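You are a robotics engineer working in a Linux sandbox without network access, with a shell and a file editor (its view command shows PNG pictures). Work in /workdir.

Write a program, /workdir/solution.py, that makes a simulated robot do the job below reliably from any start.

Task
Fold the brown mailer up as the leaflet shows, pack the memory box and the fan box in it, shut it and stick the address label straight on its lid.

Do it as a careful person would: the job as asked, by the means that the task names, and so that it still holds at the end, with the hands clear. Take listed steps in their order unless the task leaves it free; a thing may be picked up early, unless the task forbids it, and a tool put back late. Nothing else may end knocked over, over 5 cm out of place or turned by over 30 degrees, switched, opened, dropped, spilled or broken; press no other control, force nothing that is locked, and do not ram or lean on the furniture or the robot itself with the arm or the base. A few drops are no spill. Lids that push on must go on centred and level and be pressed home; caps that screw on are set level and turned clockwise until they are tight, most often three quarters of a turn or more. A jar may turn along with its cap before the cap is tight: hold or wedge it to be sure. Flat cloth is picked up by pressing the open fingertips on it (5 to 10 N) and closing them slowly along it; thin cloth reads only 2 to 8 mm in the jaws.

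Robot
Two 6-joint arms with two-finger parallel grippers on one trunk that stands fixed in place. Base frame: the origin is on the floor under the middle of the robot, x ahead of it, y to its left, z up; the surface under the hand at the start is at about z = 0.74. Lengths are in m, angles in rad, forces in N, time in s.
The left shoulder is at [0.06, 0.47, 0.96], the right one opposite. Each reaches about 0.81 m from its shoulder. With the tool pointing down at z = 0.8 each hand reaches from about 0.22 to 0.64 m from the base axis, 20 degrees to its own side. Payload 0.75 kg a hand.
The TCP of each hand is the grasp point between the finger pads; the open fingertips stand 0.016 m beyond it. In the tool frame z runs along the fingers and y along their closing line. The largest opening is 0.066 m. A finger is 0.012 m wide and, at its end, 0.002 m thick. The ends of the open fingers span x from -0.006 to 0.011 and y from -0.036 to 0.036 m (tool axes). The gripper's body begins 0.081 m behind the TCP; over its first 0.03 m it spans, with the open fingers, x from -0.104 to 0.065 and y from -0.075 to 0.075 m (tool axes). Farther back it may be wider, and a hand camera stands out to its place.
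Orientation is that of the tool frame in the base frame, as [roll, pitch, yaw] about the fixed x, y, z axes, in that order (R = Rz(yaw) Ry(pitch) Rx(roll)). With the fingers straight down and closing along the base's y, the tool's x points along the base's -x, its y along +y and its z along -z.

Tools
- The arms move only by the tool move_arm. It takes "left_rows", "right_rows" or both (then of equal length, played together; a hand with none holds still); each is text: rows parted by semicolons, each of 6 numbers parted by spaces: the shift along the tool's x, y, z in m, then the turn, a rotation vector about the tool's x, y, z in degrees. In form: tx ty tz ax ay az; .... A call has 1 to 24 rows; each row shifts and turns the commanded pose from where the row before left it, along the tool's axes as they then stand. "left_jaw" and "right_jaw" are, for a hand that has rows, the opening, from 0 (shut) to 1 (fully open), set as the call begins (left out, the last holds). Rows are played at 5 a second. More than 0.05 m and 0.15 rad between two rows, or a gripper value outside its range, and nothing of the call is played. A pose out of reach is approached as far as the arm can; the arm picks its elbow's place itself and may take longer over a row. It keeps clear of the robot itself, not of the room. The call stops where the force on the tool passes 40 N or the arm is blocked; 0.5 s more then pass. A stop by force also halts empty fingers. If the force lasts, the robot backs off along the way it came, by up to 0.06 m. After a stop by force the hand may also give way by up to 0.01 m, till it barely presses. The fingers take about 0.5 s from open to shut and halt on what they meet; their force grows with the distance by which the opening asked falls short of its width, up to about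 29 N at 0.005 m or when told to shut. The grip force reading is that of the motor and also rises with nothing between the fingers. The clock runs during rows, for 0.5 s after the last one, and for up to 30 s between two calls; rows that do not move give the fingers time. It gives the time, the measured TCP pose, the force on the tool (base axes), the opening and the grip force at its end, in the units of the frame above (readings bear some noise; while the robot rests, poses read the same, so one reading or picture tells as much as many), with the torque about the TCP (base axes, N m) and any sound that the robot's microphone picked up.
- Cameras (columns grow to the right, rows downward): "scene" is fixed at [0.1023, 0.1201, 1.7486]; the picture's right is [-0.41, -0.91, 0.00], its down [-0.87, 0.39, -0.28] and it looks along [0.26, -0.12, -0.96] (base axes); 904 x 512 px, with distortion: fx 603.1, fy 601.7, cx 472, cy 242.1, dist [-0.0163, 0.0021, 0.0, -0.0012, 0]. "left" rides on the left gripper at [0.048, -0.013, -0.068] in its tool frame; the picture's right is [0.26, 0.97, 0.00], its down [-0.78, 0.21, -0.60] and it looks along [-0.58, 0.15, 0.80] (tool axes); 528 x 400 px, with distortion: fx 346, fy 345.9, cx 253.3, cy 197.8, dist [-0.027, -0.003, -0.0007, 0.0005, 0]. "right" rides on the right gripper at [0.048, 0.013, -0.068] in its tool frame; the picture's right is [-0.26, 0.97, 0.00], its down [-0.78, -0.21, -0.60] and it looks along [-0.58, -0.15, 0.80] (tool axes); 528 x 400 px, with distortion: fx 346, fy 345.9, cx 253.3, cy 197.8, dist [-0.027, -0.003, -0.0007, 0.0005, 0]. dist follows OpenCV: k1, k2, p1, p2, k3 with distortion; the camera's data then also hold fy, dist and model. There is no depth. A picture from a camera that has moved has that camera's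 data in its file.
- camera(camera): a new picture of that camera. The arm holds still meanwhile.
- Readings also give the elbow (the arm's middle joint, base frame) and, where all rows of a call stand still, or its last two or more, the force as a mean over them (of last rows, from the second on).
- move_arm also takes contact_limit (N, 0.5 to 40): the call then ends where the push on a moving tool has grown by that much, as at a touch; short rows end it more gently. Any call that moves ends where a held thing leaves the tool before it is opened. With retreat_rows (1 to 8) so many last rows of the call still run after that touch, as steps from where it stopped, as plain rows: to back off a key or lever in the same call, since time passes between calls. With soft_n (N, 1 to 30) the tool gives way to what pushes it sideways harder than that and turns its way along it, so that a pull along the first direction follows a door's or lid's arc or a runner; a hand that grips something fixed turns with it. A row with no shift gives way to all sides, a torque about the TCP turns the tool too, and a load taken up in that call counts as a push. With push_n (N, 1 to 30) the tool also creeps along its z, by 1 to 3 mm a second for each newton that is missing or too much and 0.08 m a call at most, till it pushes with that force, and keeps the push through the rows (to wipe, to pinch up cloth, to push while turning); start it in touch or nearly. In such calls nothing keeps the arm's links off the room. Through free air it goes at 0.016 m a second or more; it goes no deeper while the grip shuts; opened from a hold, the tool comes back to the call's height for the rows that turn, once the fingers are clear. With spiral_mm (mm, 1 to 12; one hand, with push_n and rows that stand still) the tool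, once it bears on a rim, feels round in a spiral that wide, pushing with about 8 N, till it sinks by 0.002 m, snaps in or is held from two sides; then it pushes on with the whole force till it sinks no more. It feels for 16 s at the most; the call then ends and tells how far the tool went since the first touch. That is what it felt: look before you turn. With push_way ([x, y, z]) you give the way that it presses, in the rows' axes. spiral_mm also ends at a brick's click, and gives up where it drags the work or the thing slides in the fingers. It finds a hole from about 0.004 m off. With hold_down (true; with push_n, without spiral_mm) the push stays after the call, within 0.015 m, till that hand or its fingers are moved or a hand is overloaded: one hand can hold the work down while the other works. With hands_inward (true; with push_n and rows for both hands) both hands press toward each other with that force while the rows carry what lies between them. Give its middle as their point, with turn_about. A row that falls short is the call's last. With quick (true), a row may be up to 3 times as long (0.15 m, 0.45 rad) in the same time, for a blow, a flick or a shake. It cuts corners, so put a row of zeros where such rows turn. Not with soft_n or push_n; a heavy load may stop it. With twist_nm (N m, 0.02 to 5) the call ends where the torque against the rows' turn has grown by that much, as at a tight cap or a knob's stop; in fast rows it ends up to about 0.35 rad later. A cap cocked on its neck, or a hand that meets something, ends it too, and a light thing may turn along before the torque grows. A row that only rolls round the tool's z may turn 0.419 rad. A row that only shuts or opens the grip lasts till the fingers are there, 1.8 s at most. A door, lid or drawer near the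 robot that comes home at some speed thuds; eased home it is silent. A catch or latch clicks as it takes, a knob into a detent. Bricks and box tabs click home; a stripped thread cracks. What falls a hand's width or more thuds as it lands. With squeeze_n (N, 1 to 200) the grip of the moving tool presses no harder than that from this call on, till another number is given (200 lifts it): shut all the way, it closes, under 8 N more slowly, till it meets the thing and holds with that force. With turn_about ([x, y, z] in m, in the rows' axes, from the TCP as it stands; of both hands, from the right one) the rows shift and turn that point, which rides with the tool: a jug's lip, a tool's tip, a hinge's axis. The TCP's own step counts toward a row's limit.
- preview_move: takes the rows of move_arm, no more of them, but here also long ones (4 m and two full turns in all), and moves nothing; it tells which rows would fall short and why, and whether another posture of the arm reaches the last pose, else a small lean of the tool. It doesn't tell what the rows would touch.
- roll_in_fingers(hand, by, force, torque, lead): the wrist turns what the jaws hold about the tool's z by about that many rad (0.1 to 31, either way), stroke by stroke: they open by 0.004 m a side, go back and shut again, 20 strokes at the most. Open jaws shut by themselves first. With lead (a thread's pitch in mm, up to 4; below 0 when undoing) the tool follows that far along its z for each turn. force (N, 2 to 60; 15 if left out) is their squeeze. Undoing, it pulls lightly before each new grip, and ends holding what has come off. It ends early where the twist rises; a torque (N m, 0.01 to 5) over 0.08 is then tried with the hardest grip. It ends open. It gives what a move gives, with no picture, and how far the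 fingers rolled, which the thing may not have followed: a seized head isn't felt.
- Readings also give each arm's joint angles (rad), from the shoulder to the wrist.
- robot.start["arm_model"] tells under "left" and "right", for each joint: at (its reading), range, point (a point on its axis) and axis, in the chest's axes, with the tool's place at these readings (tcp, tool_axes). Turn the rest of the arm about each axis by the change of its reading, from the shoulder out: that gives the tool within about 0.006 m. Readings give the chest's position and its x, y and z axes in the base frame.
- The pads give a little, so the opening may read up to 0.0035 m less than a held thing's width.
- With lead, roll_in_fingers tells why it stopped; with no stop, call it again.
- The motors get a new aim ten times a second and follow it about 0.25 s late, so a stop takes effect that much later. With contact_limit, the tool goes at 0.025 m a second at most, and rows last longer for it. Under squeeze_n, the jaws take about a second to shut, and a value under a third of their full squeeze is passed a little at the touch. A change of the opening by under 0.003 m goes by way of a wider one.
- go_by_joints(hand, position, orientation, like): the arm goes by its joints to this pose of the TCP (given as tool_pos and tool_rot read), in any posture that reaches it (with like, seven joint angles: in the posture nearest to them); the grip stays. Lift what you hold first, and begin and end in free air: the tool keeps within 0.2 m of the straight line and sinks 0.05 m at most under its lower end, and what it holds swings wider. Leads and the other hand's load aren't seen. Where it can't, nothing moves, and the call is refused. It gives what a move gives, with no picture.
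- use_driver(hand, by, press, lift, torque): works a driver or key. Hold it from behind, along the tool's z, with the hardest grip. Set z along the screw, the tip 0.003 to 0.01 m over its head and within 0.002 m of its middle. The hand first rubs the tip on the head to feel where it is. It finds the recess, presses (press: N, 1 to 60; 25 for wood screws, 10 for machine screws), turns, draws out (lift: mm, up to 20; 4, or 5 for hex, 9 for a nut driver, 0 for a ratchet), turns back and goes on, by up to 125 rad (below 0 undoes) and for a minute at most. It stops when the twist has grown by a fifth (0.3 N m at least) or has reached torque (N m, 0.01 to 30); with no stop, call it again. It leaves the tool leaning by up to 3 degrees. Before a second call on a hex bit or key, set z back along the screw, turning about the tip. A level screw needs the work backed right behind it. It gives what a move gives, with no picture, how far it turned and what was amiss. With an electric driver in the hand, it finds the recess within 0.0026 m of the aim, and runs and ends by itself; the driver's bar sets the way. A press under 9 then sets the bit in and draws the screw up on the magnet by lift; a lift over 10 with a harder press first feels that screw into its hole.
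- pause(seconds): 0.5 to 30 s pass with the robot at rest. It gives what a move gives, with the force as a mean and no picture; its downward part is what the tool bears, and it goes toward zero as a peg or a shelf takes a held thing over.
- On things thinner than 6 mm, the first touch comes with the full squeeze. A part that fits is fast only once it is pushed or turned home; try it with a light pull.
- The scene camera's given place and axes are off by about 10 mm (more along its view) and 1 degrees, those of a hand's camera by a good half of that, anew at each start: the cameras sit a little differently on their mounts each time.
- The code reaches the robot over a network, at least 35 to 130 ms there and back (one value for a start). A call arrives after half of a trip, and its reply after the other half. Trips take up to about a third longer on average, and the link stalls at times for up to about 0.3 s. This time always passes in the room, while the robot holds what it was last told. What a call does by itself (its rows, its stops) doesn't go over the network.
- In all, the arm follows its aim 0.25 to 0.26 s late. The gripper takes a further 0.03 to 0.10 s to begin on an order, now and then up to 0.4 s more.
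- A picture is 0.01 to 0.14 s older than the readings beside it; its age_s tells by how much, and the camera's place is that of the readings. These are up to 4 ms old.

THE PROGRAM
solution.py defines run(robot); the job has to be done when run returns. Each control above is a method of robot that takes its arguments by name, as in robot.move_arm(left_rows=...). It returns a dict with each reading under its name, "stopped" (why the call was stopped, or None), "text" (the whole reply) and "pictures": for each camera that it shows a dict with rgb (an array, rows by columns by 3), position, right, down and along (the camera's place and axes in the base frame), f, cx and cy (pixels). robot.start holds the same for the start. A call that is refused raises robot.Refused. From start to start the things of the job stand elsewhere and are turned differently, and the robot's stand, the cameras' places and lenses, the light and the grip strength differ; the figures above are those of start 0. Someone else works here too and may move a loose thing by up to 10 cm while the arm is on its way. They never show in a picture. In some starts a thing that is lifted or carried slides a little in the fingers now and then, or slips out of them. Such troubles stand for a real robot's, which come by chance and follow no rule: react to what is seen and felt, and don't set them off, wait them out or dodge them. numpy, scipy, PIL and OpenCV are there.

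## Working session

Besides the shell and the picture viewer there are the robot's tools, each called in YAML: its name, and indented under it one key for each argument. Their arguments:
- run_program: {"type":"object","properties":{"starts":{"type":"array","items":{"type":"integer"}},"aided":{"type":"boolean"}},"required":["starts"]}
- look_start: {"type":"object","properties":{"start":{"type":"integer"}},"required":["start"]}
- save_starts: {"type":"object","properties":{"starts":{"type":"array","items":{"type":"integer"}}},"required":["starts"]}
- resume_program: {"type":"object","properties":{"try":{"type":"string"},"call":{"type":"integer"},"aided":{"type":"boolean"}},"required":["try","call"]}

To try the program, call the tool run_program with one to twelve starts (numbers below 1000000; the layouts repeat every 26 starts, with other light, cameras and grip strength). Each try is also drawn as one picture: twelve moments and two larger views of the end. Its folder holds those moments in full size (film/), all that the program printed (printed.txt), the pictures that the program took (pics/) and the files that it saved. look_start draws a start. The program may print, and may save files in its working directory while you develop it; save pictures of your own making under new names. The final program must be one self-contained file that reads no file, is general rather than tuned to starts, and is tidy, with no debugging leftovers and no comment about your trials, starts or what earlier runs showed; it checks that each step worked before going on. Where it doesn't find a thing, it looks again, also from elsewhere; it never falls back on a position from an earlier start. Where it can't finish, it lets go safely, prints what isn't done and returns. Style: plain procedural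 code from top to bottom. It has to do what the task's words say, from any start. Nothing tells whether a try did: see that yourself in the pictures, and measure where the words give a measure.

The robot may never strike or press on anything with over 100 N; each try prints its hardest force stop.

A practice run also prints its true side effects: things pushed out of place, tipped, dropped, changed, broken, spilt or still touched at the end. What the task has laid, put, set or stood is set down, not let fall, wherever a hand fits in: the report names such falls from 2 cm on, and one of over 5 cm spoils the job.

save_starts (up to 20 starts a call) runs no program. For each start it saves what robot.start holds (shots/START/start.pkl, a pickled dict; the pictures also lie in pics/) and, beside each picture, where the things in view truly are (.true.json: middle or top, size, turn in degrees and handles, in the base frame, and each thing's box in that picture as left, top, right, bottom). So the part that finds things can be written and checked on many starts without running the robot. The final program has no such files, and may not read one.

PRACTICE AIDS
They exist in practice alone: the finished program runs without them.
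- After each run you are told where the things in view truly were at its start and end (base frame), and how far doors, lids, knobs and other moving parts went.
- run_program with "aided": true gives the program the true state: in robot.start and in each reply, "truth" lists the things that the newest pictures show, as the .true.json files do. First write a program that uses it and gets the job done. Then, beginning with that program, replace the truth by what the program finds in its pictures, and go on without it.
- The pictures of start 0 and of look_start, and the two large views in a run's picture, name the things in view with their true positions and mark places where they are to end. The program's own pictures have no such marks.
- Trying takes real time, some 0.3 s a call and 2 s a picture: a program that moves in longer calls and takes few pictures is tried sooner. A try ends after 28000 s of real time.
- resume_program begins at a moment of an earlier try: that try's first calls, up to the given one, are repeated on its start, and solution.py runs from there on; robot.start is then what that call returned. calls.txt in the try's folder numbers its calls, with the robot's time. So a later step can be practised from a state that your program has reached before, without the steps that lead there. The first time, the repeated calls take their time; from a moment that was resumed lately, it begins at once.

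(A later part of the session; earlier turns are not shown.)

```bash
cd /workdir/dev; cat part_4find.py part_5boxes.py part_9run.py dbg.py
```

```text
# ---------------------------------------------------------------- learning the arms' errors on the flat blank

SPREAD = np.array([5] * 3 + [0.01] * 3 + [0.04] * 6 + [4] * 3 + [0.005] * 2)


def sight(view):
    """Finds the camera's pose over the blank from one picture, with weights that tell how sure it is."""
    def moved(x):
        return make(C[:3, 3] + x[:3], spin(x[3:] / 200) @ C[:3, :3])

    C = inv(match([view], 'blank', mailer['pose'], 90, np.arange(-12, 13, 3), 6)[1]) @ camera(view)
    for reach in (20, 16, 12, 7, 4, 3, 2):
        pairs = edges(view, inv(C), FLAT, reach)
        fit = least_squares(lambda x: np.r_[misfit(view, inv(moved(x)), FLAT, pairs), x * reach / 90], np.zeros(6),
                            loss='soft_l1', f_scale=reach / 8, max_nfev=12)
        C = moved(fit.x)
    doubt = 4 * np.linalg.inv(fit.jac.T @ fit.jac) + 0.04 * np.eye(6)
    view.update(over=C, weights=np.linalg.cholesky(np.linalg.inv(doubt)).T)
    log('%d/%d' % (np.sum(np.abs(fit.fun) < 1), view['sought']), end=' '); keep('sight', [view])
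    return np.sum(np.abs(fit.fun) < 1) > max(70, 0.6 * view['sought'])


def fit_errors(views):
    """Takes on the arms' errors and the blank's pose that agree best with the sightings; tells how far each is off."""
    def residuals(x):
        errors, M = {L: x[3:20] * SPREAD, R: x[20:] * SPREAD}, inv(mailer['pose'] @ spot(*x[:3]))
        parts = [x[:3] / 200, x[3:]]
        for view in views:
            C = M @ camera(view, errors[view['hand']])
            parts.append(view['weights'] @ np.r_[(C - view['over'])[:3, 3], 200 * spin_of(C @ inv(view['over']))])
        return np.concatenate(parts)

    fit = least_squares(residuals, np.r_[0, 0, 0, arm[L]['errors'] / SPREAD, arm[R]['errors'] / SPREAD], max_nfev=12)
    arm[L]['errors'], arm[R]['errors'] = fit.x[3:20] * SPREAD, fit.x[20:] * SPREAD
    mailer['pose'] = mailer['pose'] @ spot(*fit.x[:3])
    return np.linalg.norm(fit.fun[37:].reshape(-1, 6), axis=1)


def varied_views(hand, count):
    """Poses that show much of the blank, with the joints as unlike as can be; the steepest view comes first."""
    options = viewpoints(hand, apply(mailer['pose'], np.vstack(list(SLABS.values()))), (330, 500 if hand == L else 680), 55, 90)
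    if not options:
        raise Failed('the %s hand finds no place to look at the blank from' % hand)
    joints = np.array([q for _, q in options]) * (2, 2, 2, 1.5, 1.5, 0.7)
    chosen = [np.argmin([(T @ mount(hand))[2, 2] for T, _ in options])]
    while len(chosen) < count:
        chosen.append(np.linalg.norm(joints[:, None] - joints[chosen], axis=2).min(1).argmax())
    return [options[i][0] for i in chosen[:1] + sorted(chosen[1:], key=lambda i: joints[i, 5])]


def area(x, y, half):
    return solid([(x + a, y + b) for a in np.linspace(-half, half, 5) for b in np.linspace(-half, half, 5)], 0)


def find_blank():
    views = []
    for x, y in ((430, 320), (430, 200), (430, 450), (540, 320), (330, 320), (430, 60)):
        views.append(view_of(L, area(x, y, 260), (470, 540), 15))
        for chosen in (views[-1:], views):
            mailer['pose'] = match(chosen, 'blank', spot(420, 300, 0), 300, np.arange(0, 360, 4), 8)[1]
            if sight(views[-1]):
                fit_errors(views[-1:])
                return
    raise Failed('the blank is not seen')


def calibrate():
    for _ in range(3):
        park(R)
        find_blank()
        views = []
        for hand in (L, R):
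            park(OTHER[hand])
            for T in varied_views(hand, 10):
                view = view_from(hand, T)
                if sight(view):
                    views.append(view)
                    if sum(view['hand'] == hand for view in views) < 3:
                        fit_errors(views)
        while min(sum(view['hand'] == hand for view in views) for hand in arm) >= 7:
            off = fit_errors(views)
            log('  off', off)
            if off.max() < 7:
                return views
            views.pop(off.argmax())
    raise Failed('the pictures of the blank do not agree')


# ---------------------------------------------------------------- finding the other things

BOXES = ('memory box', 'fan box')
SHAPES = {'memory box': skin((-70, 70), (-23, 23), (0, 17)),
          'fan box': skin((-48, 48), (-26, 26), (0, 22)),
          'feeder': skin((-60, 60), (-33, 85), (0, 75)),
          'leaflet': np.r_[solid(oblong(-210, 210, 0, 195), 0), solid(oblong(-210, 210, 130, 195), 265)]}
things = {}


def note(name, pose):
    things[name] = pose
    obstacles[name] = hull(apply(pose, SHAPES[name]))


def find_leaflet(views):
    """The leaflet's foot gives its distance and turn; its leaning sheet, how far it reaches to the sides."""
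    _, foot = match(views, 'leaflet', spot(540, -110, -90), 105, np.arange(-15, 15.1, 1.5), 3)
    score, sheet = match(views, 'leaflet', foot @ turn((1, 0, 0), 62), 120, [0], 3)
    return score, foot @ shift((inv(foot) @ sheet)[0, 3], 0, 0)


def survey(*names):
    """Looks over the table until all these things are found."""
    names = list(names)
    for hand, places in ((R, [(470, 60), (450, -90), (420, -240)]), (L, [(440, 100), (430, 260), (400, 450)]),
                         (R, [(330, 0), (540, -60), (330, -220), (500, -340)])):
        park(OTHER[hand])
        views = [view_of(hand, area(x, y, 170), (380, 450), 15) for x, y in places]
        for name in names[:]:
            score, pose = find_leaflet(views) if name == 'leaflet' else search(views, name, spot(430, places[1][1], 0), 360)
            seen_thing(name, score, pose, views)
            if score > LOOKS[name][1]:
                note(name, pose)
                names.remove(name)
        if not names:
            return
    raise Failed('not found: ' + ', '.join(names))


def locate(hand, name):
    """Looks straight down on a thing; tells whether it still lies where it was thought to."""
    park(OTHER[hand])
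    before = things[name]
    view = view_of(hand, apply(before, 1.3 * SHAPES[name]), (230, 280), 8)
    score, pose = search([view], name, before, 40, 30)
    seen_thing(name, score, pose, [view])
    if score > LOOKS[name][1]:
        note(name, pose)
        return apart(before, pose) < 25
    survey(name)
    return False


def find_mailer():
    views = calibrate()
    score, things['table'] = match(views, 'table', spot(500, 160, 0), 140, np.arange(-6, 7), 5)
    log('table %.2f' % score, xyw(things['table']))
    if score < LOOKS['table'][1]:
        raise Failed('the edges of the table are not seen')
    obstacles['beyond'] = hull(apply(things['table'], solid(oblong(-80, 300, 545, 800), 0, 125)))
    inside = silhouette(views[0], inv(views[0]['over']), FLAT) * views[0]['seen'] > 0
    mailer['brown'] = np.median(views[0]['colour'][inside] @ BROWN)
    mailer['frame'] = shrunk(views[3])


def find_things():
    survey(*SHAPES)


# ---------------------------------------------------------------- carrying the boxes

def easy(hand, T, name):
    return posture(hand, T)[4] > 0 and ease(hand, [behind(T, 45), T], 66, [name, 'other arm']) > 2


# Where a box is hard to get at, the jaws may stand a little turned or leaning; they bring it into line as they shut.
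SLANTS = [np.eye(4), turn(UP, 20), turn(UP, -20),
          *[shift(0, 0, 3) @ turn((1, 0, 0), lean, (0, 0, 10)) for lean in (7, -7)]]
TILTS = (0, 20, -20, 35, -35, 48, -48)
MIDDLE = spot(310, 30, 0)


def grasps(hand, name, pose, tilts, slants):
    """The ways in which a hand can take a box across its width: the box's slant, and the hand in the box's frame."""
    ways = ((slant, tool((0, 0, 6), roll, tilt)) for slant in slants for tilt in tilts for roll in (0, 180))
    return [(slant, hold) for slant, hold in ways if easy(hand, pose @ slant @ hold, name)]


def confirm(hand, name, pose):
    """Checks in the hand's own picture that a box is where it is thought to be."""
    view = picture(hand)
    score, seen = match([view], name, pose, 30, np.arange(-6, 7, 2), 2)
    seen_thing(name, score, seen, [view], pose)
    return score > 0.13 and np.all(np.abs(apply(inv(pose), seen[:3, 3]))[:2] < (9, 5))


def in_hand(hand, name):
    return abs(width(hand) - np.ptp(SHAPES[name][:, 1])) < 5


def take_box(hand, name, slant, hold):
    T = things[name] @ slant @ hold
    travel(hand, behind(T, 45), 66)
    if not confirm(hand, name, things[name]):
        raise Failed('the %s is not where it was' % name)
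    settle(hand, T, 1.5, (1, 1, 0))
    if apart(where(hand), T) > 6:
        raise Failed('the fingers do not get round the ' + name)
    grip(hand, 0)
    tell('took ' + name, [hand])
    if not in_hand(hand, name):
        raise Failed('the %s is not in the hand' % name)
    move(hand, above(T, 22), step=8)
    arm[hand]['load'] = apply(inv(hold), SHAPES[name])


def set_down(hand, name, hold, place):
    arm[hand]['load'] = np.zeros((0, 3))
    note(name, above(level(place), place[2, 3]))
    settle(hand, above(place @ hold, 6))
    move(hand, above(aim(hand), -6), step=3)
    tell('set ' + name, [hand])
    grip(hand, width(hand) + 8)
    move(hand, behind(aim(hand), 45), step=12)


def bring_box(hand, name, slant, hold, pose):
    """Takes a box through the air to a pose. If it slides in the fingers it is laid back, to be taken afresh."""
    take_box(hand, name, slant, hold)
    with suppress(Failed):
        travel(hand, pose @ hold)
        if confirm(hand, name, where(hand) @ inv(hold)) and in_hand(hand, name):
            return
    if in_hand(hand, name):
        travel(hand, above(things[name] @ slant @ hold, 30))
        set_down(hand, name, hold, things[name] @ slant)
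    raise Failed('the %s slipped in the fingers' % name)


def free_places(name):
    """Places on the table where a box keeps off all else, beginning with those that both hands reach best."""
    taken = [planes for key, planes in obstacles.items() if key != name]
    taken += [planes @ inv(placed(key)) for key, planes in BODIES.items()]
    grid = [(x, y) for x in range(250, 580, 15) for y in range(-330, 160, 15)]
    for x, y in sorted(grid, key=lambda p: apart(shift(*p, 0), MIDDLE)):
        for yaw in (90, 60, 120, 30, 150, 0):
            points = apply(spot(x, y, yaw), SHAPES[name])
            on_table = np.all(np.abs(apply(inv(things['table']), points))[:, :2] < TABLE_HALF)
            if on_table and all(outside(points, planes).min() > 22 for planes in taken):
                yield spot(x, y, yaw)


def shift_box(hand, name, suits):
    """Lays a box at the first free place that suits and that the hand can bring it to; tells whether there is one."""
    ways = grasps(hand, name, things[name], TILTS, SLANTS)
    ways = [way for i, way in enumerate(ways) if not any(np.allclose(way[1], hold) for _, hold in ways[:i])]
    if ways and not locate(hand, name):
        return True
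    for place in filter(suits, islice(free_places(name), 600 if ways else 0)):
        for (slant, hold), end in product(ways, (place, place @ turn(UP, 180))):
            if easy(hand, end @ hold, name):
                bring_box(hand, name, slant, hold, above(end, 22))
                set_down(hand, name, hold, end)
                return True
    return False


# ---------------------------------------------------------------- the job

STEPS = [(find_mailer, 'find the mailer'),
         (find_things, 'find the boxes and the label'),
         (make_room, 'make room for folding'),
         (fold_front, 'fold the front wall'),
         (fold_back, 'fold the back wall'),
         (fold_left_ears, 'fold the left ears'),
         (fold_left_side, 'fold the left side'),
         (fold_right_ears, 'fold the right ears'),
         (fold_right_side, 'fold the right side'),
         (fold_right_wing, 'fold the right wing'),
         (pack, 'pack the boxes'),
         (shut, 'shut the lid'),
         (push_to_labelling, 'bring the mailer to the label'),
         (stick_label, 'stick the label on')]


def run(robot):
    begin(robot)
    for done, (step, _) in enumerate(STEPS):
        now['tries'] = 12
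        try:
            step()
        except (Failed, robot.Refused) as trouble:
            print('Stopped: %s. Not done: %s.' % (trouble, '; '.join(text for _, text in STEPS[done:])))
            for hand in arm:
                take_over(hand)
                back_off(hand)
            break
    for hand in arm:
        with suppress(Failed, robot.Refused):
            park(hand)

import pickle, copy, base64, zlib, time, traceback
np.set_printoptions(precision=1, suppress=True, linewidth=250)
MOCK = False; DATA = []; OVERRIDE = True
def log(*a, **k):
    with open('log.txt', 'a') as f: print(*a, file=f, **k)
_print = print
def print(*a, **k): return _print(*a, **k) if k or a[0] == 'FAILED' else log('>>', *a)
def fmt(v): return '(' + ','.join('%.0f' % a for a in v) + ')'
def xyw(T): return '(%.1f,%.1f,%.1f)' % (*T[:2, 3], heading(T[:, 0]))
def short(n): return ''.join(w[0] for w in n.split())
def tell(tag='', hands=(L,)):
    M = inv(mailer['pose'])
    log(f"  #{now.get('calls',0)} {tag}", *[f"{h[0]}{fmt((M @ where(h))[:3,3])}e{fmt(M[:3,:3] @ (where(h) - aim(h))[:3,3])}F{fmt(M[:3,:3] @ force(h))}w{width(h):.1f}" for h in hands], *news())
def news():
    out = []; told = now.setdefault('told', {})
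    if 'T' not in now: return out
    D = inv(mailer['pose']) @ true_thing('brown mailer'); t = now['T']['brown mailer']
    if np.hypot(*D[:2, 3]) > 2.5 or abs(heading(D[:, 0])) > 1.5 or t['tilt'] > 1: out.append('M' + fmt((*D[:2, 3], heading(D[:, 0]))) + 't%d' % t['tilt'])
    for n in PANELS:
        t = now['T'].get('brown mailer ' + TRUE.get(n, n))
        if t and abs(t['now'] - told.get(n, 0)) > 3: told[n] = t['now']; out.append('%s=%.0f' % (short(n), t['now']))
    t = now['T'].get('address label')
    if t and t['centre'][1] > 0: D = inv(true_thing('brown mailer')) @ true_thing('address label'); out.append('label' + xyw(D) + 'z%.0f t%.0f' % (t['centre'][2] * 1000 - 740, t['tilt']))
    return out
def tips(h):
    T = inv(mailer['pose']) @ where(h); return ' tips z %.1f %.1f' % tuple(apply(T, [(0, -width(h) / 2, 0), (0, width(h) / 2, 0)])[:, 2])
def snap(c): return now['robot'].camera(camera=c)
class Counted:
    def __init__(self, robot): self.robot = robot; self.start = robot.start; self.Refused = robot.Refused
    def __getattr__(self, name):
        def call(**k):
            r = getattr(self.robot, name)(**k); now['calls'] = now.get('calls', 0) + 1; now['clock'] = r.get('clock', now.get('clock'))
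            for t in r.get('truth') or []: now.setdefault('T', {})[t['name']] = dict(t, at=now['calls'])
            odd = {a: str(v)[:110] for a, v in r.items() if not a.startswith(('left_', 'right_', 'chest', 'stops so', 'stopped in')) and 'allow a turn' not in a and a not in ('text', 'clock', 'pictures', 'truth') and v}
            if odd and name != 'camera': log('  !!', now['calls'], odd)
            return r
        return call
_develop = develop
def develop(hand, picture):
    v = _develop(hand, picture); v['call'] = now.get('calls'); v['pic'] = {k: x for k, x in picture.items() if k != 'rgb'}
    v['reply'] = {k: x for k, x in now['reply'].items() if k.startswith(('left_', 'right_'))}; now['shots'] = now.get('shots', 0) + 1
    if not MOCK: v['png'] = cv2.imencode('.png', picture['rgb'])[1]
    return v
def keep(kind, views, **k):
    if MOCK: return
    with open('data.pkl', 'ab') as f:
        pickle.dump(dict(k, kind=kind, views=[{a: v[a] for a in ('hand', 'call', 'pic', 'reply', 'png')} if not v.get('kept') else {'call': v['call']} for v in views], arm=arm, T=now.get('T'), G=now.get('G'), calls=now['calls'],
                         mailer={a: b for a, b in mailer.items() if a != 'frame'}, creases=creases, things=things), f)
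    for v in views: v['kept'] = True
def true_thing(n):
    t = now['T'][n]; return now.get('G', np.eye(4)) @ spot(t['centre'][0] * 1000, t['centre'][1] * 1000, t['yaw'])
def gauge():
    if 'T' not in now: return
    A, B = [], []
    for n, (_, p, out, o) in PANELS.items():
        t = now['T'].get('brown mailer ' + TRUE.get(n, n))
        if t and 'ear' not in n and 'wing' not in n: A.append((*p, 0)); B.append(np.array(t['pivot'][:2]) * 1000)
    M = true_thing('brown mailer'); x = least_squares(lambda x: (apply(M @ spot(*x), A)[:, :2] - B).ravel(), np.zeros(3)).x
    now['G'] = mailer['pose'] @ inv(M @ spot(*x)); log('gauge', xyw(inv(M @ spot(*x)) @ mailer['pose']), x)
TRUE = {'front': 'front wall', 'back': 'back wall', 'tuck': 'tuck flap'}
for s in SIDE: TRUE.update({s + ' outer': s + ' outer wall', s + ' inner': s + ' inner wall', s + ' top': s + ' wall top', s + ' wing': s + ' lid wing'})
TNAME = {'feeder': 'address label', 'label': 'address label', 'leaflet': 'mailer leaflet'}
def seen_thing(name, score, pose, views, near=None):
    n = TNAME.get(name, name); keep('thing', views, name=name, score=score, pose=pose, near=near); t = now.get('T', {}).get(n)
    log(f"  #{now['calls']} seen", name, '%.2f' % score, xyw(pose) if near is None else 'off' + xyw(inv(near) @ pose), *(['err', xyw(inv(true_thing(n) @ shift(0, -96 * (name == 'leaflet'), 0)) @ pose), 'z%.0f t%.0f' % (t['centre'][2] * 1000 - 740, t.get('tilt', 0))] if t else []))
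_track = track
def track(views, loose, far=False):
    t0 = time.process_time(); a, P, A = _track(views, loose, far); t0 = time.process_time() - t0; TA = {}; D = None
    if 'T' in now:
        TA = {n: t['now'] for n in PANELS for t in [now['T'].get('brown mailer ' + TRUE.get(n, n))] if t and t['at'] >= views[0]['call']}; M = true_thing('brown mailer'); D = inv(M) @ P
    dull = [s + p for s in SIDE for p in (' top', ' inner') if creases[s + ' top'] > 75]
    keep('track', views, loose=loose, TA=TA, found=(a, P, A))
    bad = D is not None and (np.hypot(*D[:2, 3]) > 5 or abs(heading(D[:, 0])) > 3 or any(abs(TA[n] - A[n]) > 12 for n in TA if n not in dull) or a < .6)
    log(f"#{now['calls']} look %.2f %.1fs" % (a, t0), 'moved', xyw(inv(mailer['pose']) @ P), *(['err', xyw(D) + 't%d' % now['T']['brown mailer']['tilt']] if D is not None else []),
        *['%s=%.0f' % (short(n), A[n]) + ('/%.0f' % TA[n] if n in TA else '') for n in PANELS if n in loose or n not in dull and (abs(TA.get(n, A[n]) - A[n]) > 4 + 7 * ('ear' in n) or abs(A[n] - creases[n]) > 4)], 'BAD' * bool(bad))
    return (1, M, {**creases, **{n: A[n] for n in loose}, **TA}) if bad and OVERRIDE else (a, P, A)
_play = play
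def play(joints, *a, **k):
    for h, Q in joints.items():
        for q in Q:
            if not allowed(q): log('NOT ALLOWED', h, true_pose(h, q)[:3, 3], np.degrees(q)); break
    return _play(joints, *a, **k)
_travel = travel
def travel(hand, T, *a, **k):
    try: return _travel(hand, T, *a, **k)
    except Failed as e:
        q0, q1 = arm[hand]['q'], posture(hand, T); log('NOWAY', e, np.degrees(q0).round(), np.degrees(q1).round(), [{n: round(float(v)) for n, v in clearances(hand, [q]).items() if v < 25} for q in (q0, q1)]); raise
def mark(name):
    now.setdefault('marks', []).append(name); wait(0.5)
    pickle.dump((arm, {k: v for k, v in now.items() if k not in ('robot',)}, mailer, creases, things, obstacles), open(f'state_{name}.pkl', 'wb')); log('MARK', name, now['calls'], 'clock %.0f cpu %.0f pics' % (now['clock'], time.process_time()), now.get('shots'))
def run(robot):
    if robot.start['clock'] < 5: begin(Counted(robot))
    else:
        now.update(robot=Counted(robot), clicks=0)
        a, n, *rest = min((pickle.loads(zlib.decompress(base64.b64decode(s))) for s in STATE), key=lambda s: abs(s[1]['clock'] - robot.start['clock']))
        for h in arm: arm[h].update(a[h])
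        now.update(n)
        for d, e in zip((mailer, creases, things, obstacles), rest): d.update(e)
        if 'warmth' in mailer: mailer['brown'] = np.float32(mailer['warmth'] + .15 * (4.3 if mailer.pop('warmth') > .5 else 4.7)); creases.update({k: 0. for k in creases if abs(creases[k]) < 6})
    for step, _ in STEPS:
        if step.__name__ in now.get('marks', []): continue
        now['tries'] = {'fold_left_side': 3, 'fold_right_side': 4}.get(step.__name__, 8)
        try: step()
        except Exception:
            log(''.join(traceback.format_exc().splitlines(True)[3:])[-1500:])
            if MOCK: raise
            print('FAILED', step.__name__)
            snap('scene'); return
        if step.__name__ == 'find_mailer': gauge(); log(*[arm[h]['errors'] / SPREAD for h in arm], mailer['brown'])
        mark(step.__name__)
        if step.__name__ == LAST: break
```

```bash
cd /workdir/dev; cat part_7shut.py part_8label.py; cat b m s
```

```text
# ---------------------------------------------------------------- packing

LEAN = 9


def in_tray(name):
    """The boxes lie one on the other in the middle, where the wings and the tuck flap pass them."""
    return mailer['pose'] @ shift(0, -4, 3 if name == 'memory box' else 20)


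def overhang(name):
    """How far a box reaches out of the room that is meant for it."""
    return (np.abs(apply(inv(in_tray(name)) @ things[name], SHAPES[name]))[:, :2] - (73.5, 34)).max()


def packing_holds(name, pose):
    return [hold for _, hold in grasps(L, name, pose, (0, 15, -15), SLANTS[:1])]


def fetch(name):
    """Brings a box to where the left hand can take it for packing, or at least nearer to that."""
    def nearer(place):
        return apart(place, MIDDLE) < apart(things[name], MIDDLE) - 50

    for suits, hand in product((lambda place: packing_holds(name, place), nearer), (R, L)):
        if shift_box(hand, name, suits):
            return
    raise Failed('no hand reaches the ' + name)


def lower_in(name, hold):
    """The hand comes down ahead of the folded wing and leans away from the upright lid."""
    end = turn(UP, 0 if hold[0, 0] > 0 else 180)
    place = above(in_tray(name), 4) @ turn((1, 0, 0), LEAN, (0, -24, 0))
    bring_box(L, name, SLANTS[0], hold, place @ shift(0, -12, 92 - place[2, 3]) @ end)
    move(L, place @ shift(0, 0, 70 - place[2, 3]) @ end @ hold, step=8)
    set_down(L, name, hold, place @ end)
    move(L, behind(aim(L), 35))
    note(name, in_tray(name) @ end)


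def straighten(name):
    hold = turn((1, 0, 0), LEAN) @ tool((0, 0, 9), 0)
    T = min(things[name], things[name] @ turn(UP, 180), key=lambda pose: askew(pose, mailer['pose'])) @ hold
    travel(L, behind(T, 80), np.ptp(SHAPES[name][:, 1]) + 11)
    move(L, T, step=10)
    grip(L, 0)
    settle(L, above(in_tray(name) @ inv(T @ inv(hold)) @ where(L), 4))
    grip(L, width(L) + 8)
    move(L, behind(aim(L), 80), step=15)
    note(name, in_tray(name) @ hold @ inv(T) @ things[name])


def pack():
    for name in BOXES:
        while overhang(name) > 0:
            turn_for_packing()
            with attempt():
                if overhang(name) < 30:
                    straighten(name)
                elif not packing_holds(name, things[name]):
                    fetch(name)
                    continue
                elif locate(L, name) and (holds := packing_holds(name, things[name])):
                    lower_in(name, holds[0])
            look()
            locate(L, name)


# ---------------------------------------------------------------- shutting the lid

def bend(name, holds, angle, seconds):
    """Takes a flap of the upright lid between the pads, in the best of these ways, and turns it about its crease."""
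    def poses(hold, first, last):
        return [mailer['pose'] @ T for T in folding(name, hold, {**creases, name: first}, {name: last})]

    hold = max(holds, key=lambda hold: ease(L, poses(hold, 0, angle)[::3], 3, [name]))
    log(name, 'ease %.0f' % ease(L, poses(hold, 0, angle)[::3], 3, [name]), '%.0f' % heading(hold[:, 2]))
    path, rest = poses(hold, creases[name], angle), 0.64 * (angle - 10)
    travel(L, behind(path[0], 55), 40, path)
    move(L, path[0], step=12)
    grip(L, 0)
    move(L, *path)
    tell(name + ' bent', [L])
    wait(seconds)
    move(L, *poses(hold, angle, rest))
    grip(L, 16)
    move(L, behind(aim(L), 55))
    creases[name] = rest


def crease_wing(side):
    """One open finger pushes the wing round; then the jaws pinch it against the lid."""
    def at(u, v):
        toward = 90 + s * np.interp(u, (70, 125), (90, 120))
        tilt = np.interp(u, (45, 125), (62, 40 if side == L else 70))
        return lid @ tool((s * u, v, 128), toward, tilt, toward) @ shift(0, s * 33, 0)

    s, name = SIDE[side], side + ' wing'
    lid = placed('lid') @ inv(panel({**FLAT, 'back': 90}, 'lid'))
    path = [at(82 + 46 * cos(a) + 4 * sin(a), 56.5 - 46 * sin(a) + 6 * cos(a))
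            for a in np.linspace(min(creases[name], 90) - 20, 90, 11)] + [at(u, 14.5) for u in (70, 55, 37)]
    travel(L, behind(path[0], 40), 66, path)
    move(L, *path, step=12)
    grip(L, 20)
    tell(name, [L])
    wait(8)
    grip(L, 66)
    move(L, behind(aim(L), 95), step=15)
    creases[name] = 95


def fold_wing(side, held):
    """The fresh crease is broken in the grip, as a push hard enough for that would turn the tray."""
    s, name = SIDE[side], side + ' wing'
    with attempt(name):
        hold_down(held)
        if creases[name] < 20:
            bend(name, [bite(s * 120, 194, -90 - s * slant, up) for slant in (20, 40, 60) for up in (1, -1)], 65, 1)
        crease_wing(side)


def fold_right_wing():
    while creases['right wing'] < 88:
        turn_right_side_out()
        fold_wing(R, ON_LEFT_WALL)


def lower_lid():
    """The open fingers straddle the fold: one keeps the tuck flap bent in while the other presses the lid down."""
    def at(lid, tuck, reach):
        tip = apply(panel({**creases, 'back': 88, 'lid': lid + 2, 'tuck': tuck}, 'tuck'), (-20, 234 + reach, 0))
        lean = max(-10, lid - np.degrees(np.arccos((reach * sin(tuck) + 2) / gap)))
        return mailer['pose'] @ tool(tip, 180, lean, 90) @ shift(0, gap / 2, 0)

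    def on_lid(lid, lean):
        tip = apply(panel({**creases, 'back': 90, 'lid': lid}, 'lid'), (-20, 191, 0))
        return mailer['pose'] @ tool(tip, 180, lean, 90) @ shift(0, -gap / 2, 0)

    gap = 50
    stages = [(creases['lid'] + creases['back'] - 90, creases['tuck'] - 8, 33), (10, 75, 33), (16, 92, 36), (28, 104, 42),
              (45, 112, 42), (55, 113, 42), (65, 109, 42)]
    travel(L, above(at(*stages[0]), 30), gap, [at(*stage) for stage in stages])
    for first, last in zip(stages, stages[1:]):
        move(L, *[at(*stage) for stage in np.linspace(first, last, 6)], step=12)
        if last[0] > 40:
            settle(L, at(*last), 3)
        tell(last, [L])
    move(L, on_lid(68, 14), step=3, angle=3)
    tell('on lid', [L])
    move(L, on_lid(80, 0), on_lid(91, -10), step=3, angle=3)
    bear(L, 8)
    tell('down', [L])
    wait(8)
    let_up()
    move(L, above(aim(L), 40), step=5, press=0 * UP)
    creases.update({'lid': 90, 'tuck': 90})


def is_shut():
    return creases['lid'] + creases['back'] > 163


def shut():
    while not is_shut():
        fold_right_wing()
        turn_for_packing()
        if creases['left wing'] < 88:
            fold_wing(L, ON_RIGHT_WALL)
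        elif creases['tuck'] < 45:
            with attempt('tuck'):
                hold_down(ON_RIGHT_WALL)
                bend('tuck', [bite(-56, 277, toward, up) for toward in (-20, -32, -45) for up in (1, -1)], 100, 7)
        else:
            with attempt('lid', 'tuck'):
                hold_down(BY_RIGHT_WALL)
                look()
                lower_lid()


# ---------------------------------------------------------------- the label

LABELLING, LABEL_PLACE = spot(388, 168, -68), shift(19.6, 0, 70)


def push_to_labelling():
    """Pushes the shut mailer into the right hand's reach. It runs a little ahead of the fingers and turns less."""
    fingers, last = tool((-101, -14, 25), 180, 25, 0), LABELLING @ spot(-9, 5, 3)
    while mailer['pose'][1, 3] > LABELLING[1, 3] + 20:
        with attempt('floor'):
            stand_back()
            travel(L, mailer['pose'] @ shift(-15, 0, 0) @ fingers, 66)
            move(L, *[T @ fingers for T in through([mailer['pose'], mailer['pose'], last], 6, 2)], step=6)
            move(L, behind(aim(L), 40))
            mailer['pose'] = LABELLING


def at_label_end(fingers, pitch, lift, gap):
    """The lower finger under the label's free end, which it has bent up by the angle lift."""
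    end = things['feeder'] @ shift(5, -33 - 24 * cos(lift), 75 + 24 * sin(lift))
    return end @ turn((-1, 0, 0), pitch) @ shift(0, 11, gap / 2) @ fingers


def peeling(fingers, pitch, last):
    """The poses with which the hand gets under the label's end, bends it up, and draws the label off."""
    under = at_label_end(fingers, pitch, -5, 36)
    ahead = make(-15 * things['feeder'][:3, 1]) @ under
    return ([above(ahead, 27), ahead, under],
            [at_label_end(fingers, pitch, lift, 36) for lift in np.linspace(5, pitch - 5, 7)],
            [things['feeder'] @ shift(5, v, 75) @ turn((-1, 0, 0), angle) @ shift(0, -46 - v, 1.5) @ fingers
             for angle, v in np.linspace((pitch, -33), (last, 62), 16)])


def over_lid(fingers, height):
    """The hand at this height over the lid, with the label's far end lying at the lid's back edge."""
    return (mailer['pose'] @ shift(21, 57 - np.sqrt(100 ** 2 - height ** 2), 70 + height)
            @ turn((-1, 0, 0), max(18, 26 - height / 5)) @ fingers)


def peel_label():
    """Peels the label off by its free end; tells how the fingers stand to it."""
    def margin(way):
        courses = through(sum(peeling(*way), []), 8, 3), [over_lid(way[0], height) for height in (50, 5)]
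        return min(*[ease(R, poses, 36, ['feeder', 'other arm', *PANELS]) for poses in courses], 10)

    stances = [shift(0, 0, -1.5) @ bite(0, 0, toward, hand_up) for toward in (120, 133, 106, 94) for hand_up in (1, -1)]
    fingers, pitch, last = max(((stance, *angles) for angles in product((55, 60, 65), (36, 52))
                                for stance in stances), key=margin)
    (over, ahead, under), lifting, drawing = peeling(fingers, pitch, last)
    log('peel', heading(fingers[:, 2]), pitch, last, margin((fingers, pitch, last)))
    travel(R, over, 36, through([over, ahead, under, *lifting, *drawing], 8, 3))
    move(R, ahead, step=6)
    settle(R, under, 1.5)
    move(R, *lifting)
    for gap in (26, 16, 7):
        move(R, at_label_end(fingers, pitch, pitch - 5, gap), step=3, jaw=gap)
    grip(R, 0)
    tell('label gripped', [R])
    move(R, *drawing, above(drawing[-1], 25), step=4)
    arm[R]['load'] = apply(inv(fingers), skin((-43, 33), (0, 100), (-25, 0)))
    return fingers


def dab(u, v, height=69):
    return mailer['pose'] @ LABEL_PLACE @ tool((u, v, height - 70), 180, 25, 0)


def see_label(*poses):
    """Finds the label near one of these poses."""
    for _ in range(3):
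        view = view_of(L, apply(poses[0], solid(oblong(-60, 60, -80, 80), 0)), (220, 270), 12)
        score, seen = max((search([view], 'label', pose, 25, 24) for pose in poses), key=lambda found: found[0])
        seen_thing('label', score, seen, [view], poses[0])
        if score > LOOKS['label'][1]:
            return level(seen)
    raise Failed('the label is not seen')


def lay_label(fingers):
    """Lowers the label onto the lid, far end first; the left hand holds it there while the right one lets go."""
    hover, place = above(over_lid(fingers, 50), 22), mailer['pose'] @ LABEL_PLACE
    travel(R, above(hover, 25))
    arm[R]['load'] = np.zeros((0, 3))
    settle(R, hover)
    seen = see_label(*[place @ shift(0, -30, 72) @ turn((-1, 0, 0), droop) @ shift(0, 42, 0) for droop in (32, 26, 38, 20)])
    righting = level(place @ shift(0, 7, 0)) @ inv(seen) @ make((where(R) - hover)[:3, 3] * (1, 1, 0))
    travel(L, behind(dab(0, 20), 90), 0)
    settle(R, righting @ above(hover, -10))
    righting = aim(R) @ inv(above(hover, -10))
    tell('hover', [R])
    move(R, *[righting @ over_lid(fingers, height) for height in (50, 40, 30, 20, 10, 5)], step=3)
    tell('laid', [R])
    move(L, dab(0, 20, 80))
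    move(L, dab(0, 20), step=4)
    bear(L, 6)
    grip(R, 14)
    move(R, make(-24 * mailer['pose'][:3, 1] + 3 * UP) @ aim(R), step=3)
    move(R, above(aim(R), 40))
    tell('let go', [L, R])
    move(L, dab(0, 20, 82), step=5, press=0 * UP)


def press_label():
    """Dabs the label down all over; rubbing would drag the mailer along."""
    for u, count in ((0, 8), (-26, 4), (26, 4)):
        for v in np.linspace(48, -46, count):
            move(L, dab(u, v, 80))
            move(L, *[dab(u, v)] * 3, step=5, press=-6 * UP)
            move(L, dab(u, v, 80), step=7, press=0 * UP)
        tell('dabbed', [L])


def stick_label():
    stuck = False
    while not stuck:
        with attempt():
            if locate(R, 'feeder'):
                lay_label(peel_label())
                stuck = True
    park(R)
    press_label()
    look('lid')
    seen = see_label(mailer['pose'] @ LABEL_PLACE)
    if askew(seen, mailer['pose']) > 6 or not is_shut():
        raise Failed('the label lies askew or the lid has come up')
#!/bin/bash
# b <last step|-> [rundir:mark ...]: builds solution.py for practice
cd /workdir; cat dev/core.py dev/part_*.py dev/dbg.py > solution.py; [ -f dev/extra.py ] && cat dev/extra.py >> solution.py; echo "LAST = '$1'" >> solution.py; shift
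python3 - "$@" >> solution.py <<'P'
import sys,glob,base64,zlib,pickle,os
print('STATE = []')
for a in sys.argv[1:]:
    d,m=a.split(':'); f=sorted(glob.glob(f'runs/{d}/state_{m}.pkl'),key=len)[0]; b=open(f,'rb').read(); print('STATE.append(',base64.b64encode(zlib.compress(b)),')')
    ck=pickle.loads(b)[1]['clock']; rows=[l.split() for l in open(os.path.dirname(f)+'/calls.txt')]; rows=[r for r in rows if r[0].isdigit()]
    print(f,'clock',ck,min([r for r in rows if 'pause' in ' '.join(r)],key=lambda r:abs(float(r[1])-ck))[:3],file=sys.stderr)
P
python3 -c "import ast;ast.parse(open('solution.py').read())"; date +%T
#!/bin/bash
# m "<layouts>" flags
cd /workdir; L=$1; shift; [ "$L" = all ] && L=$(seq 0 25)
for s in $L; do echo $s; done | OMP_NUM_THREADS=1 OPENBLAS_NUM_THREADS=1 xargs -P2 -I{} python3 dev/mock.py {} "$@" | sed 's/mock ok \[\]//; s/ s [0-9]* pics cpu/\//' | cut -c1-420
#!/usr/bin/env python3
# s <run no> : short summary of logs
import sys,glob,re
for d in sorted(glob.glob('/workdir/runs/%s*'%sys.argv[1])):
    out=[];last=None
    for l in open(d+'/log.txt'):
        if l.startswith('MARK'):
            _,n,c=l.split()[:3]; out.append('%s:%s'%(''.join(w[0] for w in n.split('_')),int(c)-last if last else c)); last=int(c)
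        elif 'BAD' in l: out.append('BAD'+l.split()[0])
        elif l.startswith('>>'): out.append('['+re.sub('Trying again: |stopped in row \d+ |the | on tool passed its limit','',l[3:].strip())[:34]+']')
        elif 'Failed:' in l or 'Error' in l: out.append(l.strip()[-45:])
    print(d[14:],*out)
```

```bash
cd /workdir/dev; cat mock.py data.py tt.py tv.py ed.py; cat /tmp/fix.py; nproc
```

```text
# dry run: an ideal robot in an ideal world. mock.py start [V: draw pictures of the blank for the calibration] 
import sys, pickle, json, runpy, os, time, inspect, numpy as np, cv2
from scipy.spatial.transform import Rotation as Rot
s = int(sys.argv[1]); VIS = 'V' in sys.argv
G = runpy.run_path('/workdir/solution.py')['run'].__globals__; globals().update({k: v for k, v in G.items() if not k.startswith('__') and k != 's'})
TT = {}
for c in ['scene', 'left', 'right']:
    for t in json.load(open(f'/workdir/shots/{s}/pics/000_{c}.true.json'))['things']: TT[t['name']] = t
tp = lambda n: spot(TT[n]['centre'][0] * 1000, TT[n]['centre'][1] * 1000, TT[n]['yaw'])
LEAF = json.load(open('/workdir/dev/leaflets.json')) if os.path.exists('/workdir/dev/leaflets.json') else {}
class Robot:
    class Refused(Exception): pass
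    def __init__(self):
        self.start = pickle.load(open(f'/workdir/shots/{s}/start.pkl', 'rb')); self.r = {k: v for k, v in self.start.items() if k not in ('arm_model', 'pictures')}; self.n = 0
    def move_arm(self, **k):
        r = self.r = dict(self.r)
        for h in ('left', 'right'):
            if h + '_rows' not in k: continue
            T = make(np.array(r[h + '_tool_pos']) * 1000 - [0, 0, 740], Rot.from_euler('xyz', r[h + '_tool_rot']).as_matrix()); q = np.delete(r[h + '_joint angles'], 2)
            rows = k[h + '_rows'].split(';')
            for row in rows:
                v = np.array(row.split(), float); assert np.linalg.norm(v[:3]) < .05 and np.linalg.norm(v[3:]) < 8.59, v
                T = T @ make(v[:3] * 1000, spin(np.radians(v[3:]))); q0 = q; q = backward(h, T, q)
                if abs(q - q0).max() > .45: print('JUMP', h, np.degrees(q0).round(), np.degrees(q).round())
            r[h + '_tool_pos'] = list((T[:3, 3] + [0, 0, 740]) / 1000); r[h + '_tool_rot'] = list(Rot.from_matrix(T[:3, :3]).as_euler('xyz')); r[h + '_joint angles'] = list(np.insert(q, 2, 0))
            if h + '_jaw' in k: r[h + '_width'] = max(k[h + '_jaw'] * .066, now.get('thick', 0) / 1000)
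        r['clock'] += .5 + .2 * len(rows); r['heard'] = 'click, click' if k.get('squeeze_n') == 12 else None
        return r
    def go_by_joints(self, hand, position, orientation, like):
        r = self.r = dict(self.r); r[hand + '_tool_pos'] = position; r[hand + '_tool_rot'] = orientation; r[hand + '_joint angles'] = like; return r
    def pause(self, seconds): self.r['clock'] += seconds; return self.r
    def camera(self, camera):
        self.n += 1; h = camera; p = dict(self.start['pictures'][h]); C = read_pose(h) @ arm[h]['mount']
        p.update(position=(C[:3, 3] + [0, 0, 740]) / 1000, right=C[:3, 0], down=C[:3, 1], along=C[:3, 2], dist=np.zeros(5))
        if VIS:
            v = G['_develop'](h, p); m = silhouette(v, inv(G['camera'](v, ERR[h])) @ tp('brown mailer'), FLAT)[..., None]; p['rgb'] = np.uint8(m * (160, 130, 100) + (1 - m) * 120)
        return dict(pictures={h: p})
ERR = {h: np.random.default_rng(s + len(h)).normal(size=17) * SPREAD for h in arm}
print = _print
os.makedirs(f'/tmp/m{s}', exist_ok=True); os.chdir(f'/tmp/m{s}'); open('log.txt', 'w')
r = Robot(); G['MOCK'] = True
def calibrate():
    mailer.update(pose=tp('brown mailer'), brown=1.2); park(R); park(L); v = picture(L); return [dict(v, over=tool((0, 0, 400), 0))] * 4
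if not VIS: G['calibrate'] = calibrate
_match = match; G['match'] = lambda v, n, *a: (1, spot(*json.load(open('/workdir/dev/tables.json'))[str(s)], 0)) if n == 'table' else _match(v, n, *a)
def fake_search(views, name, near, reach, swing=180):
    if name in things or name == 'label': return 1, (near if reach < 200 else things[name])
    return 1, tp(TNAME.get(name, name))
G.update(search=fake_search, find_leaflet=lambda v: (1, spot(*LEAF[str(s)])), track=lambda *a: (1, mailer['pose'], dict(creases)), where=aim, confirm=lambda *a: True, in_hand=lambda *a: True)
if 'F' in sys.argv: G['look'] = lambda *a: None
_grip = grip
def grip(h, gap, **k): _grip(h, gap, **k); return 8
G['grip'] = grip
_play = play; told = {}
def play(joints, *a, **k):
    for h, Q in joints.items():
        gap = (a[0] or {}).get(h, width(h)) if a else width(h)
        c = {n: round(float(v)) for n, v in clearances(h, Q[::-2], gap).items() if v < (-2 if n == 'table' else (0 if 'P' in sys.argv else -99) if n in PANELS else -99 if n in BOXES and 'B' not in sys.argv else 3)}
        d = max(np.linalg.norm(apply(true_pose(h, q), (0, 0, -217)) - SHOULDER[h]) for q in Q)
        if d > 580: c['wrist'] = -round(d)
        if min((Q - LOW).min(), (HIGH - Q).min()) < float(os.environ.get('QM', 2.6)) / 57.3: c['q%d' % np.minimum(Q - LOW, HIGH - Q).min(0).argmin()] = round(np.degrees(min((Q - LOW).min(), (HIGH - Q).min())))
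        if 'Y' in sys.argv and h == L:
            P = np.vstack([arm_points(h, q, gap) for q in Q]); P = P[(P[:, 2] < 125) & (P[:, 0] > 400)]; c.pop('beyond', 0)
            if len(P) and P[:, 1].max() > 590: p = P[P[:, 1].argmax()].round(); c['Y'] = -float(p[1] + p[0] / 1e3 + p[2] / 1e6).__round__(6)
        if c and 'calibrate' not in [f.function for f in inspect.stack()[1:7]] and c.get('other arm', -99) < float(os.environ.get('OA', -20)):
            key = h[0] + ':' + '<'.join([f.function for f in inspect.stack()[1:9] if f.function not in ('move', 'run', '<module>', 'travel', 'until', '<lambda>', 'grip', 'settle', 'bear')][:2]); o = told.setdefault(key, {})
            for n, v in c.items(): o[n] = min(v, o.get(n, 999))
    return _play(joints, *a, **k)
G['play'] = play
_carry = carry; _drag = drag
def swept(*places):
    P = np.vstack([apply(T @ panel(creases, n), RIMS[n][0]) for T in through([mailer['pose'], *places], 10, 3) for n in PANELS])
    for n in SHAPES:
        d = outside(P, obstacles[n]).min()
        if d < 10 and things[n][2, 3] < 1: told.setdefault('SWEPT ' + inspect.stack()[2].function, {})[n] = round(d)
def carry(*p): swept(*p); _carry(*p)
def drag(p): swept(p); told['drag'] = round(apart(p, mailer['pose'])); _drag(p)
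_set = set_down
def set_down(h, n, hold, p): told['sets'] = told.get('sets', '') + h[0] + n[0] + ' '; _set(h, n, hold, p)
if 'DY' in os.environ: _lo = left_out; G['left_out'] = lambda: _lo() @ turn(UP, float(os.environ['DY']))
G.update(carry=carry, drag=drag, set_down=set_down)
try: G['run'](r); print(s, 'mock ok', [l[:70] for l in open('log.txt') if l.startswith(('>>', 'NO'))][:4], round(r.r['clock']), 's', r.n, 'pics cpu %.0f' % time.process_time(), str(told).replace("'", ''))
except Exception as e: print(s, repr(e), str(told).replace("'", ''), list(dict.fromkeys(l[:90].strip() for l in open('log.txt') if l.startswith(('>>', 'NO'))))[:3] if isinstance(e, Failed) else open('log.txt').read()[-400:])
if 'X' in sys.argv: exec(open('/tmp/x.py').read())
exec(open('/workdir/dev/geo.py').read())
import pickle,sys,time
np.set_printoptions(precision=1)
def log(*a,**k): pass
def keep(*a,**k): pass
def xyw(T): return '(%.1f,%.1f,%.1f)' % (*T[:2, 3], heading(T[:, 0]))
def short(n): return ''.join(w[0] for w in n.split())
def records(d,kind=None):
    V={}; f=open(d+'/data.pkl','rb')
    while True:
        try: r=pickle.load(f)
        except EOFError: return
        r['views']=[V.setdefault(v['call'],v) for v in r['views']]
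        if kind in (None,r['kind']): yield r
def load(r):
    for h in arm: arm[h].update(r['arm'][h])
    mailer.update(r['mailer']); creases.update(r['creases']); things.update(r['things']); out=[]
    for v in r['views']:
        now['reply']=v['reply']; rgb=cv2.imdecode(v['png'],1); out.append(dict(develop(v['hand'],dict(v['pic'],rgb=rgb)),rgb=rgb,call=v['call']))
    return out
def true_thing(r,n):
    t=r['T'][n]; return r['G']@spot(t['centre'][0]*1000,t['centre'][1]*1000,t['yaw'])
def sheet(tiles,cols,out='/tmp/a.png'):
    tiles=tiles+[0*tiles[0]]*(-len(tiles)%cols); cv2.imwrite(out,np.vstack([np.hstack(tiles[i:i+cols]) for i in range(0,len(tiles),cols)])[...,::-1])
# tt.py rundirs... : replays the tracker on saved looks
import sys,glob; sys.path.insert(0,'/workdir/dev')
from data import *
import data
ALL='A' in sys.argv; n=bad=0; E=[]
for d in sorted(sum([glob.glob('/workdir/runs/'+a) for a in sys.argv[1:]],[])):
    for r in records(d,'track'):
        if not r['T']: continue
        views=load(r); TA=r['TA']; M=true_thing(r,'brown mailer')
        if r['T']['brown mailer']['tilt']>4: continue
        if 'FIX' in globals(): pass
        exec(open('/tmp/fix.py').read())
        t=time.time(); a,P,A=track(views,r['loose']); D=inv(M)@P
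        b=np.hypot(*D[:2,3])>3.5 or abs(heading(D[:,0]))>2 or any(abs(TA[k]-A[k])>12 for k in TA) or a<.6
        n+=1; bad+=b; E.append((*D[:2,3],heading(D[:,0])))
        if b or ALL: print(d[-11:],r['calls'],'%.2f'%a,xyw(D),*['%s=%.0f>%.0f/%.0f'%(short(k),creases[k],A[k],TA.get(k,np.nan)) for k in PANELS if k in r['loose'] or abs(TA.get(k,A[k])-A[k])>5],'BAD'*int(b))
print(n,'looks',bad,'bad; rms',np.sqrt(np.mean(np.square(E),0)))
# tv.py dir:call ... : draws the tracker's fit
import sys,glob; sys.path.insert(0,'/workdir/dev')
from data import *
tiles=[]
for a in sys.argv[1:]:
    d,c=a.split(':')
    for r in records(glob.glob('/workdir/runs/'+d)[0],'track'):
        if r['calls']!=int(c): continue
        views=load(r); TA=r['TA']; exec(open('/tmp/fix.py').read()); s,P,A=track(views,r['loose']); print(s)
        for v in views:
            im=cv2.undistort(v['rgb'],v['lens'],np.array([-0.027,-0.003,-0.0007,0.0005,0])); im=np.uint8(im*(.6+.4*v['seen'][...,None]))
            for n in PANELS: cv2.polylines(im,[np.int32(16*project(v,inv(camera(v))@P@panel(A,n),solid(PANELS[n][3],1.5)))],True,(0,255,0) if n in r['loose'] else (0,90,255),1,shift=4)
            tiles.append(im)
sheet(tiles,2)
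def sub(f,a,b,n=1):
    f='/workdir/dev/'+f; s=open(f).read(); assert a in s,(f,a[:70]); open(f,'w').write(s.replace(a,b,n))
def cut(f,a,b,new):
    f='/workdir/dev/'+f; s=open(f).read(); i=s.index(a); j=s.index(b,i+1) if b else len(s); open(f,'w').write(s[:i]+new+s[j:])
if 'warmth' in r['mailer']:
    mailer['brown']=np.float32(mailer['warmth']+.15*(4.3 if mailer['warmth']>.5 else 4.7))
    for k in creases:
        if abs(creases[k])<10: creases[k]=0
    for s_ in SIDE:
        for w_,e_ in (('front',-7),('back',-18)):
            if creases[w_]>70 and creases[s_+' '+w_+' ear']<10: creases[s_+' '+w_+' ear']=e_
    if creases['left top']>60: creases.update({'left outer':50,'left top':35,'left inner':65})
2
```

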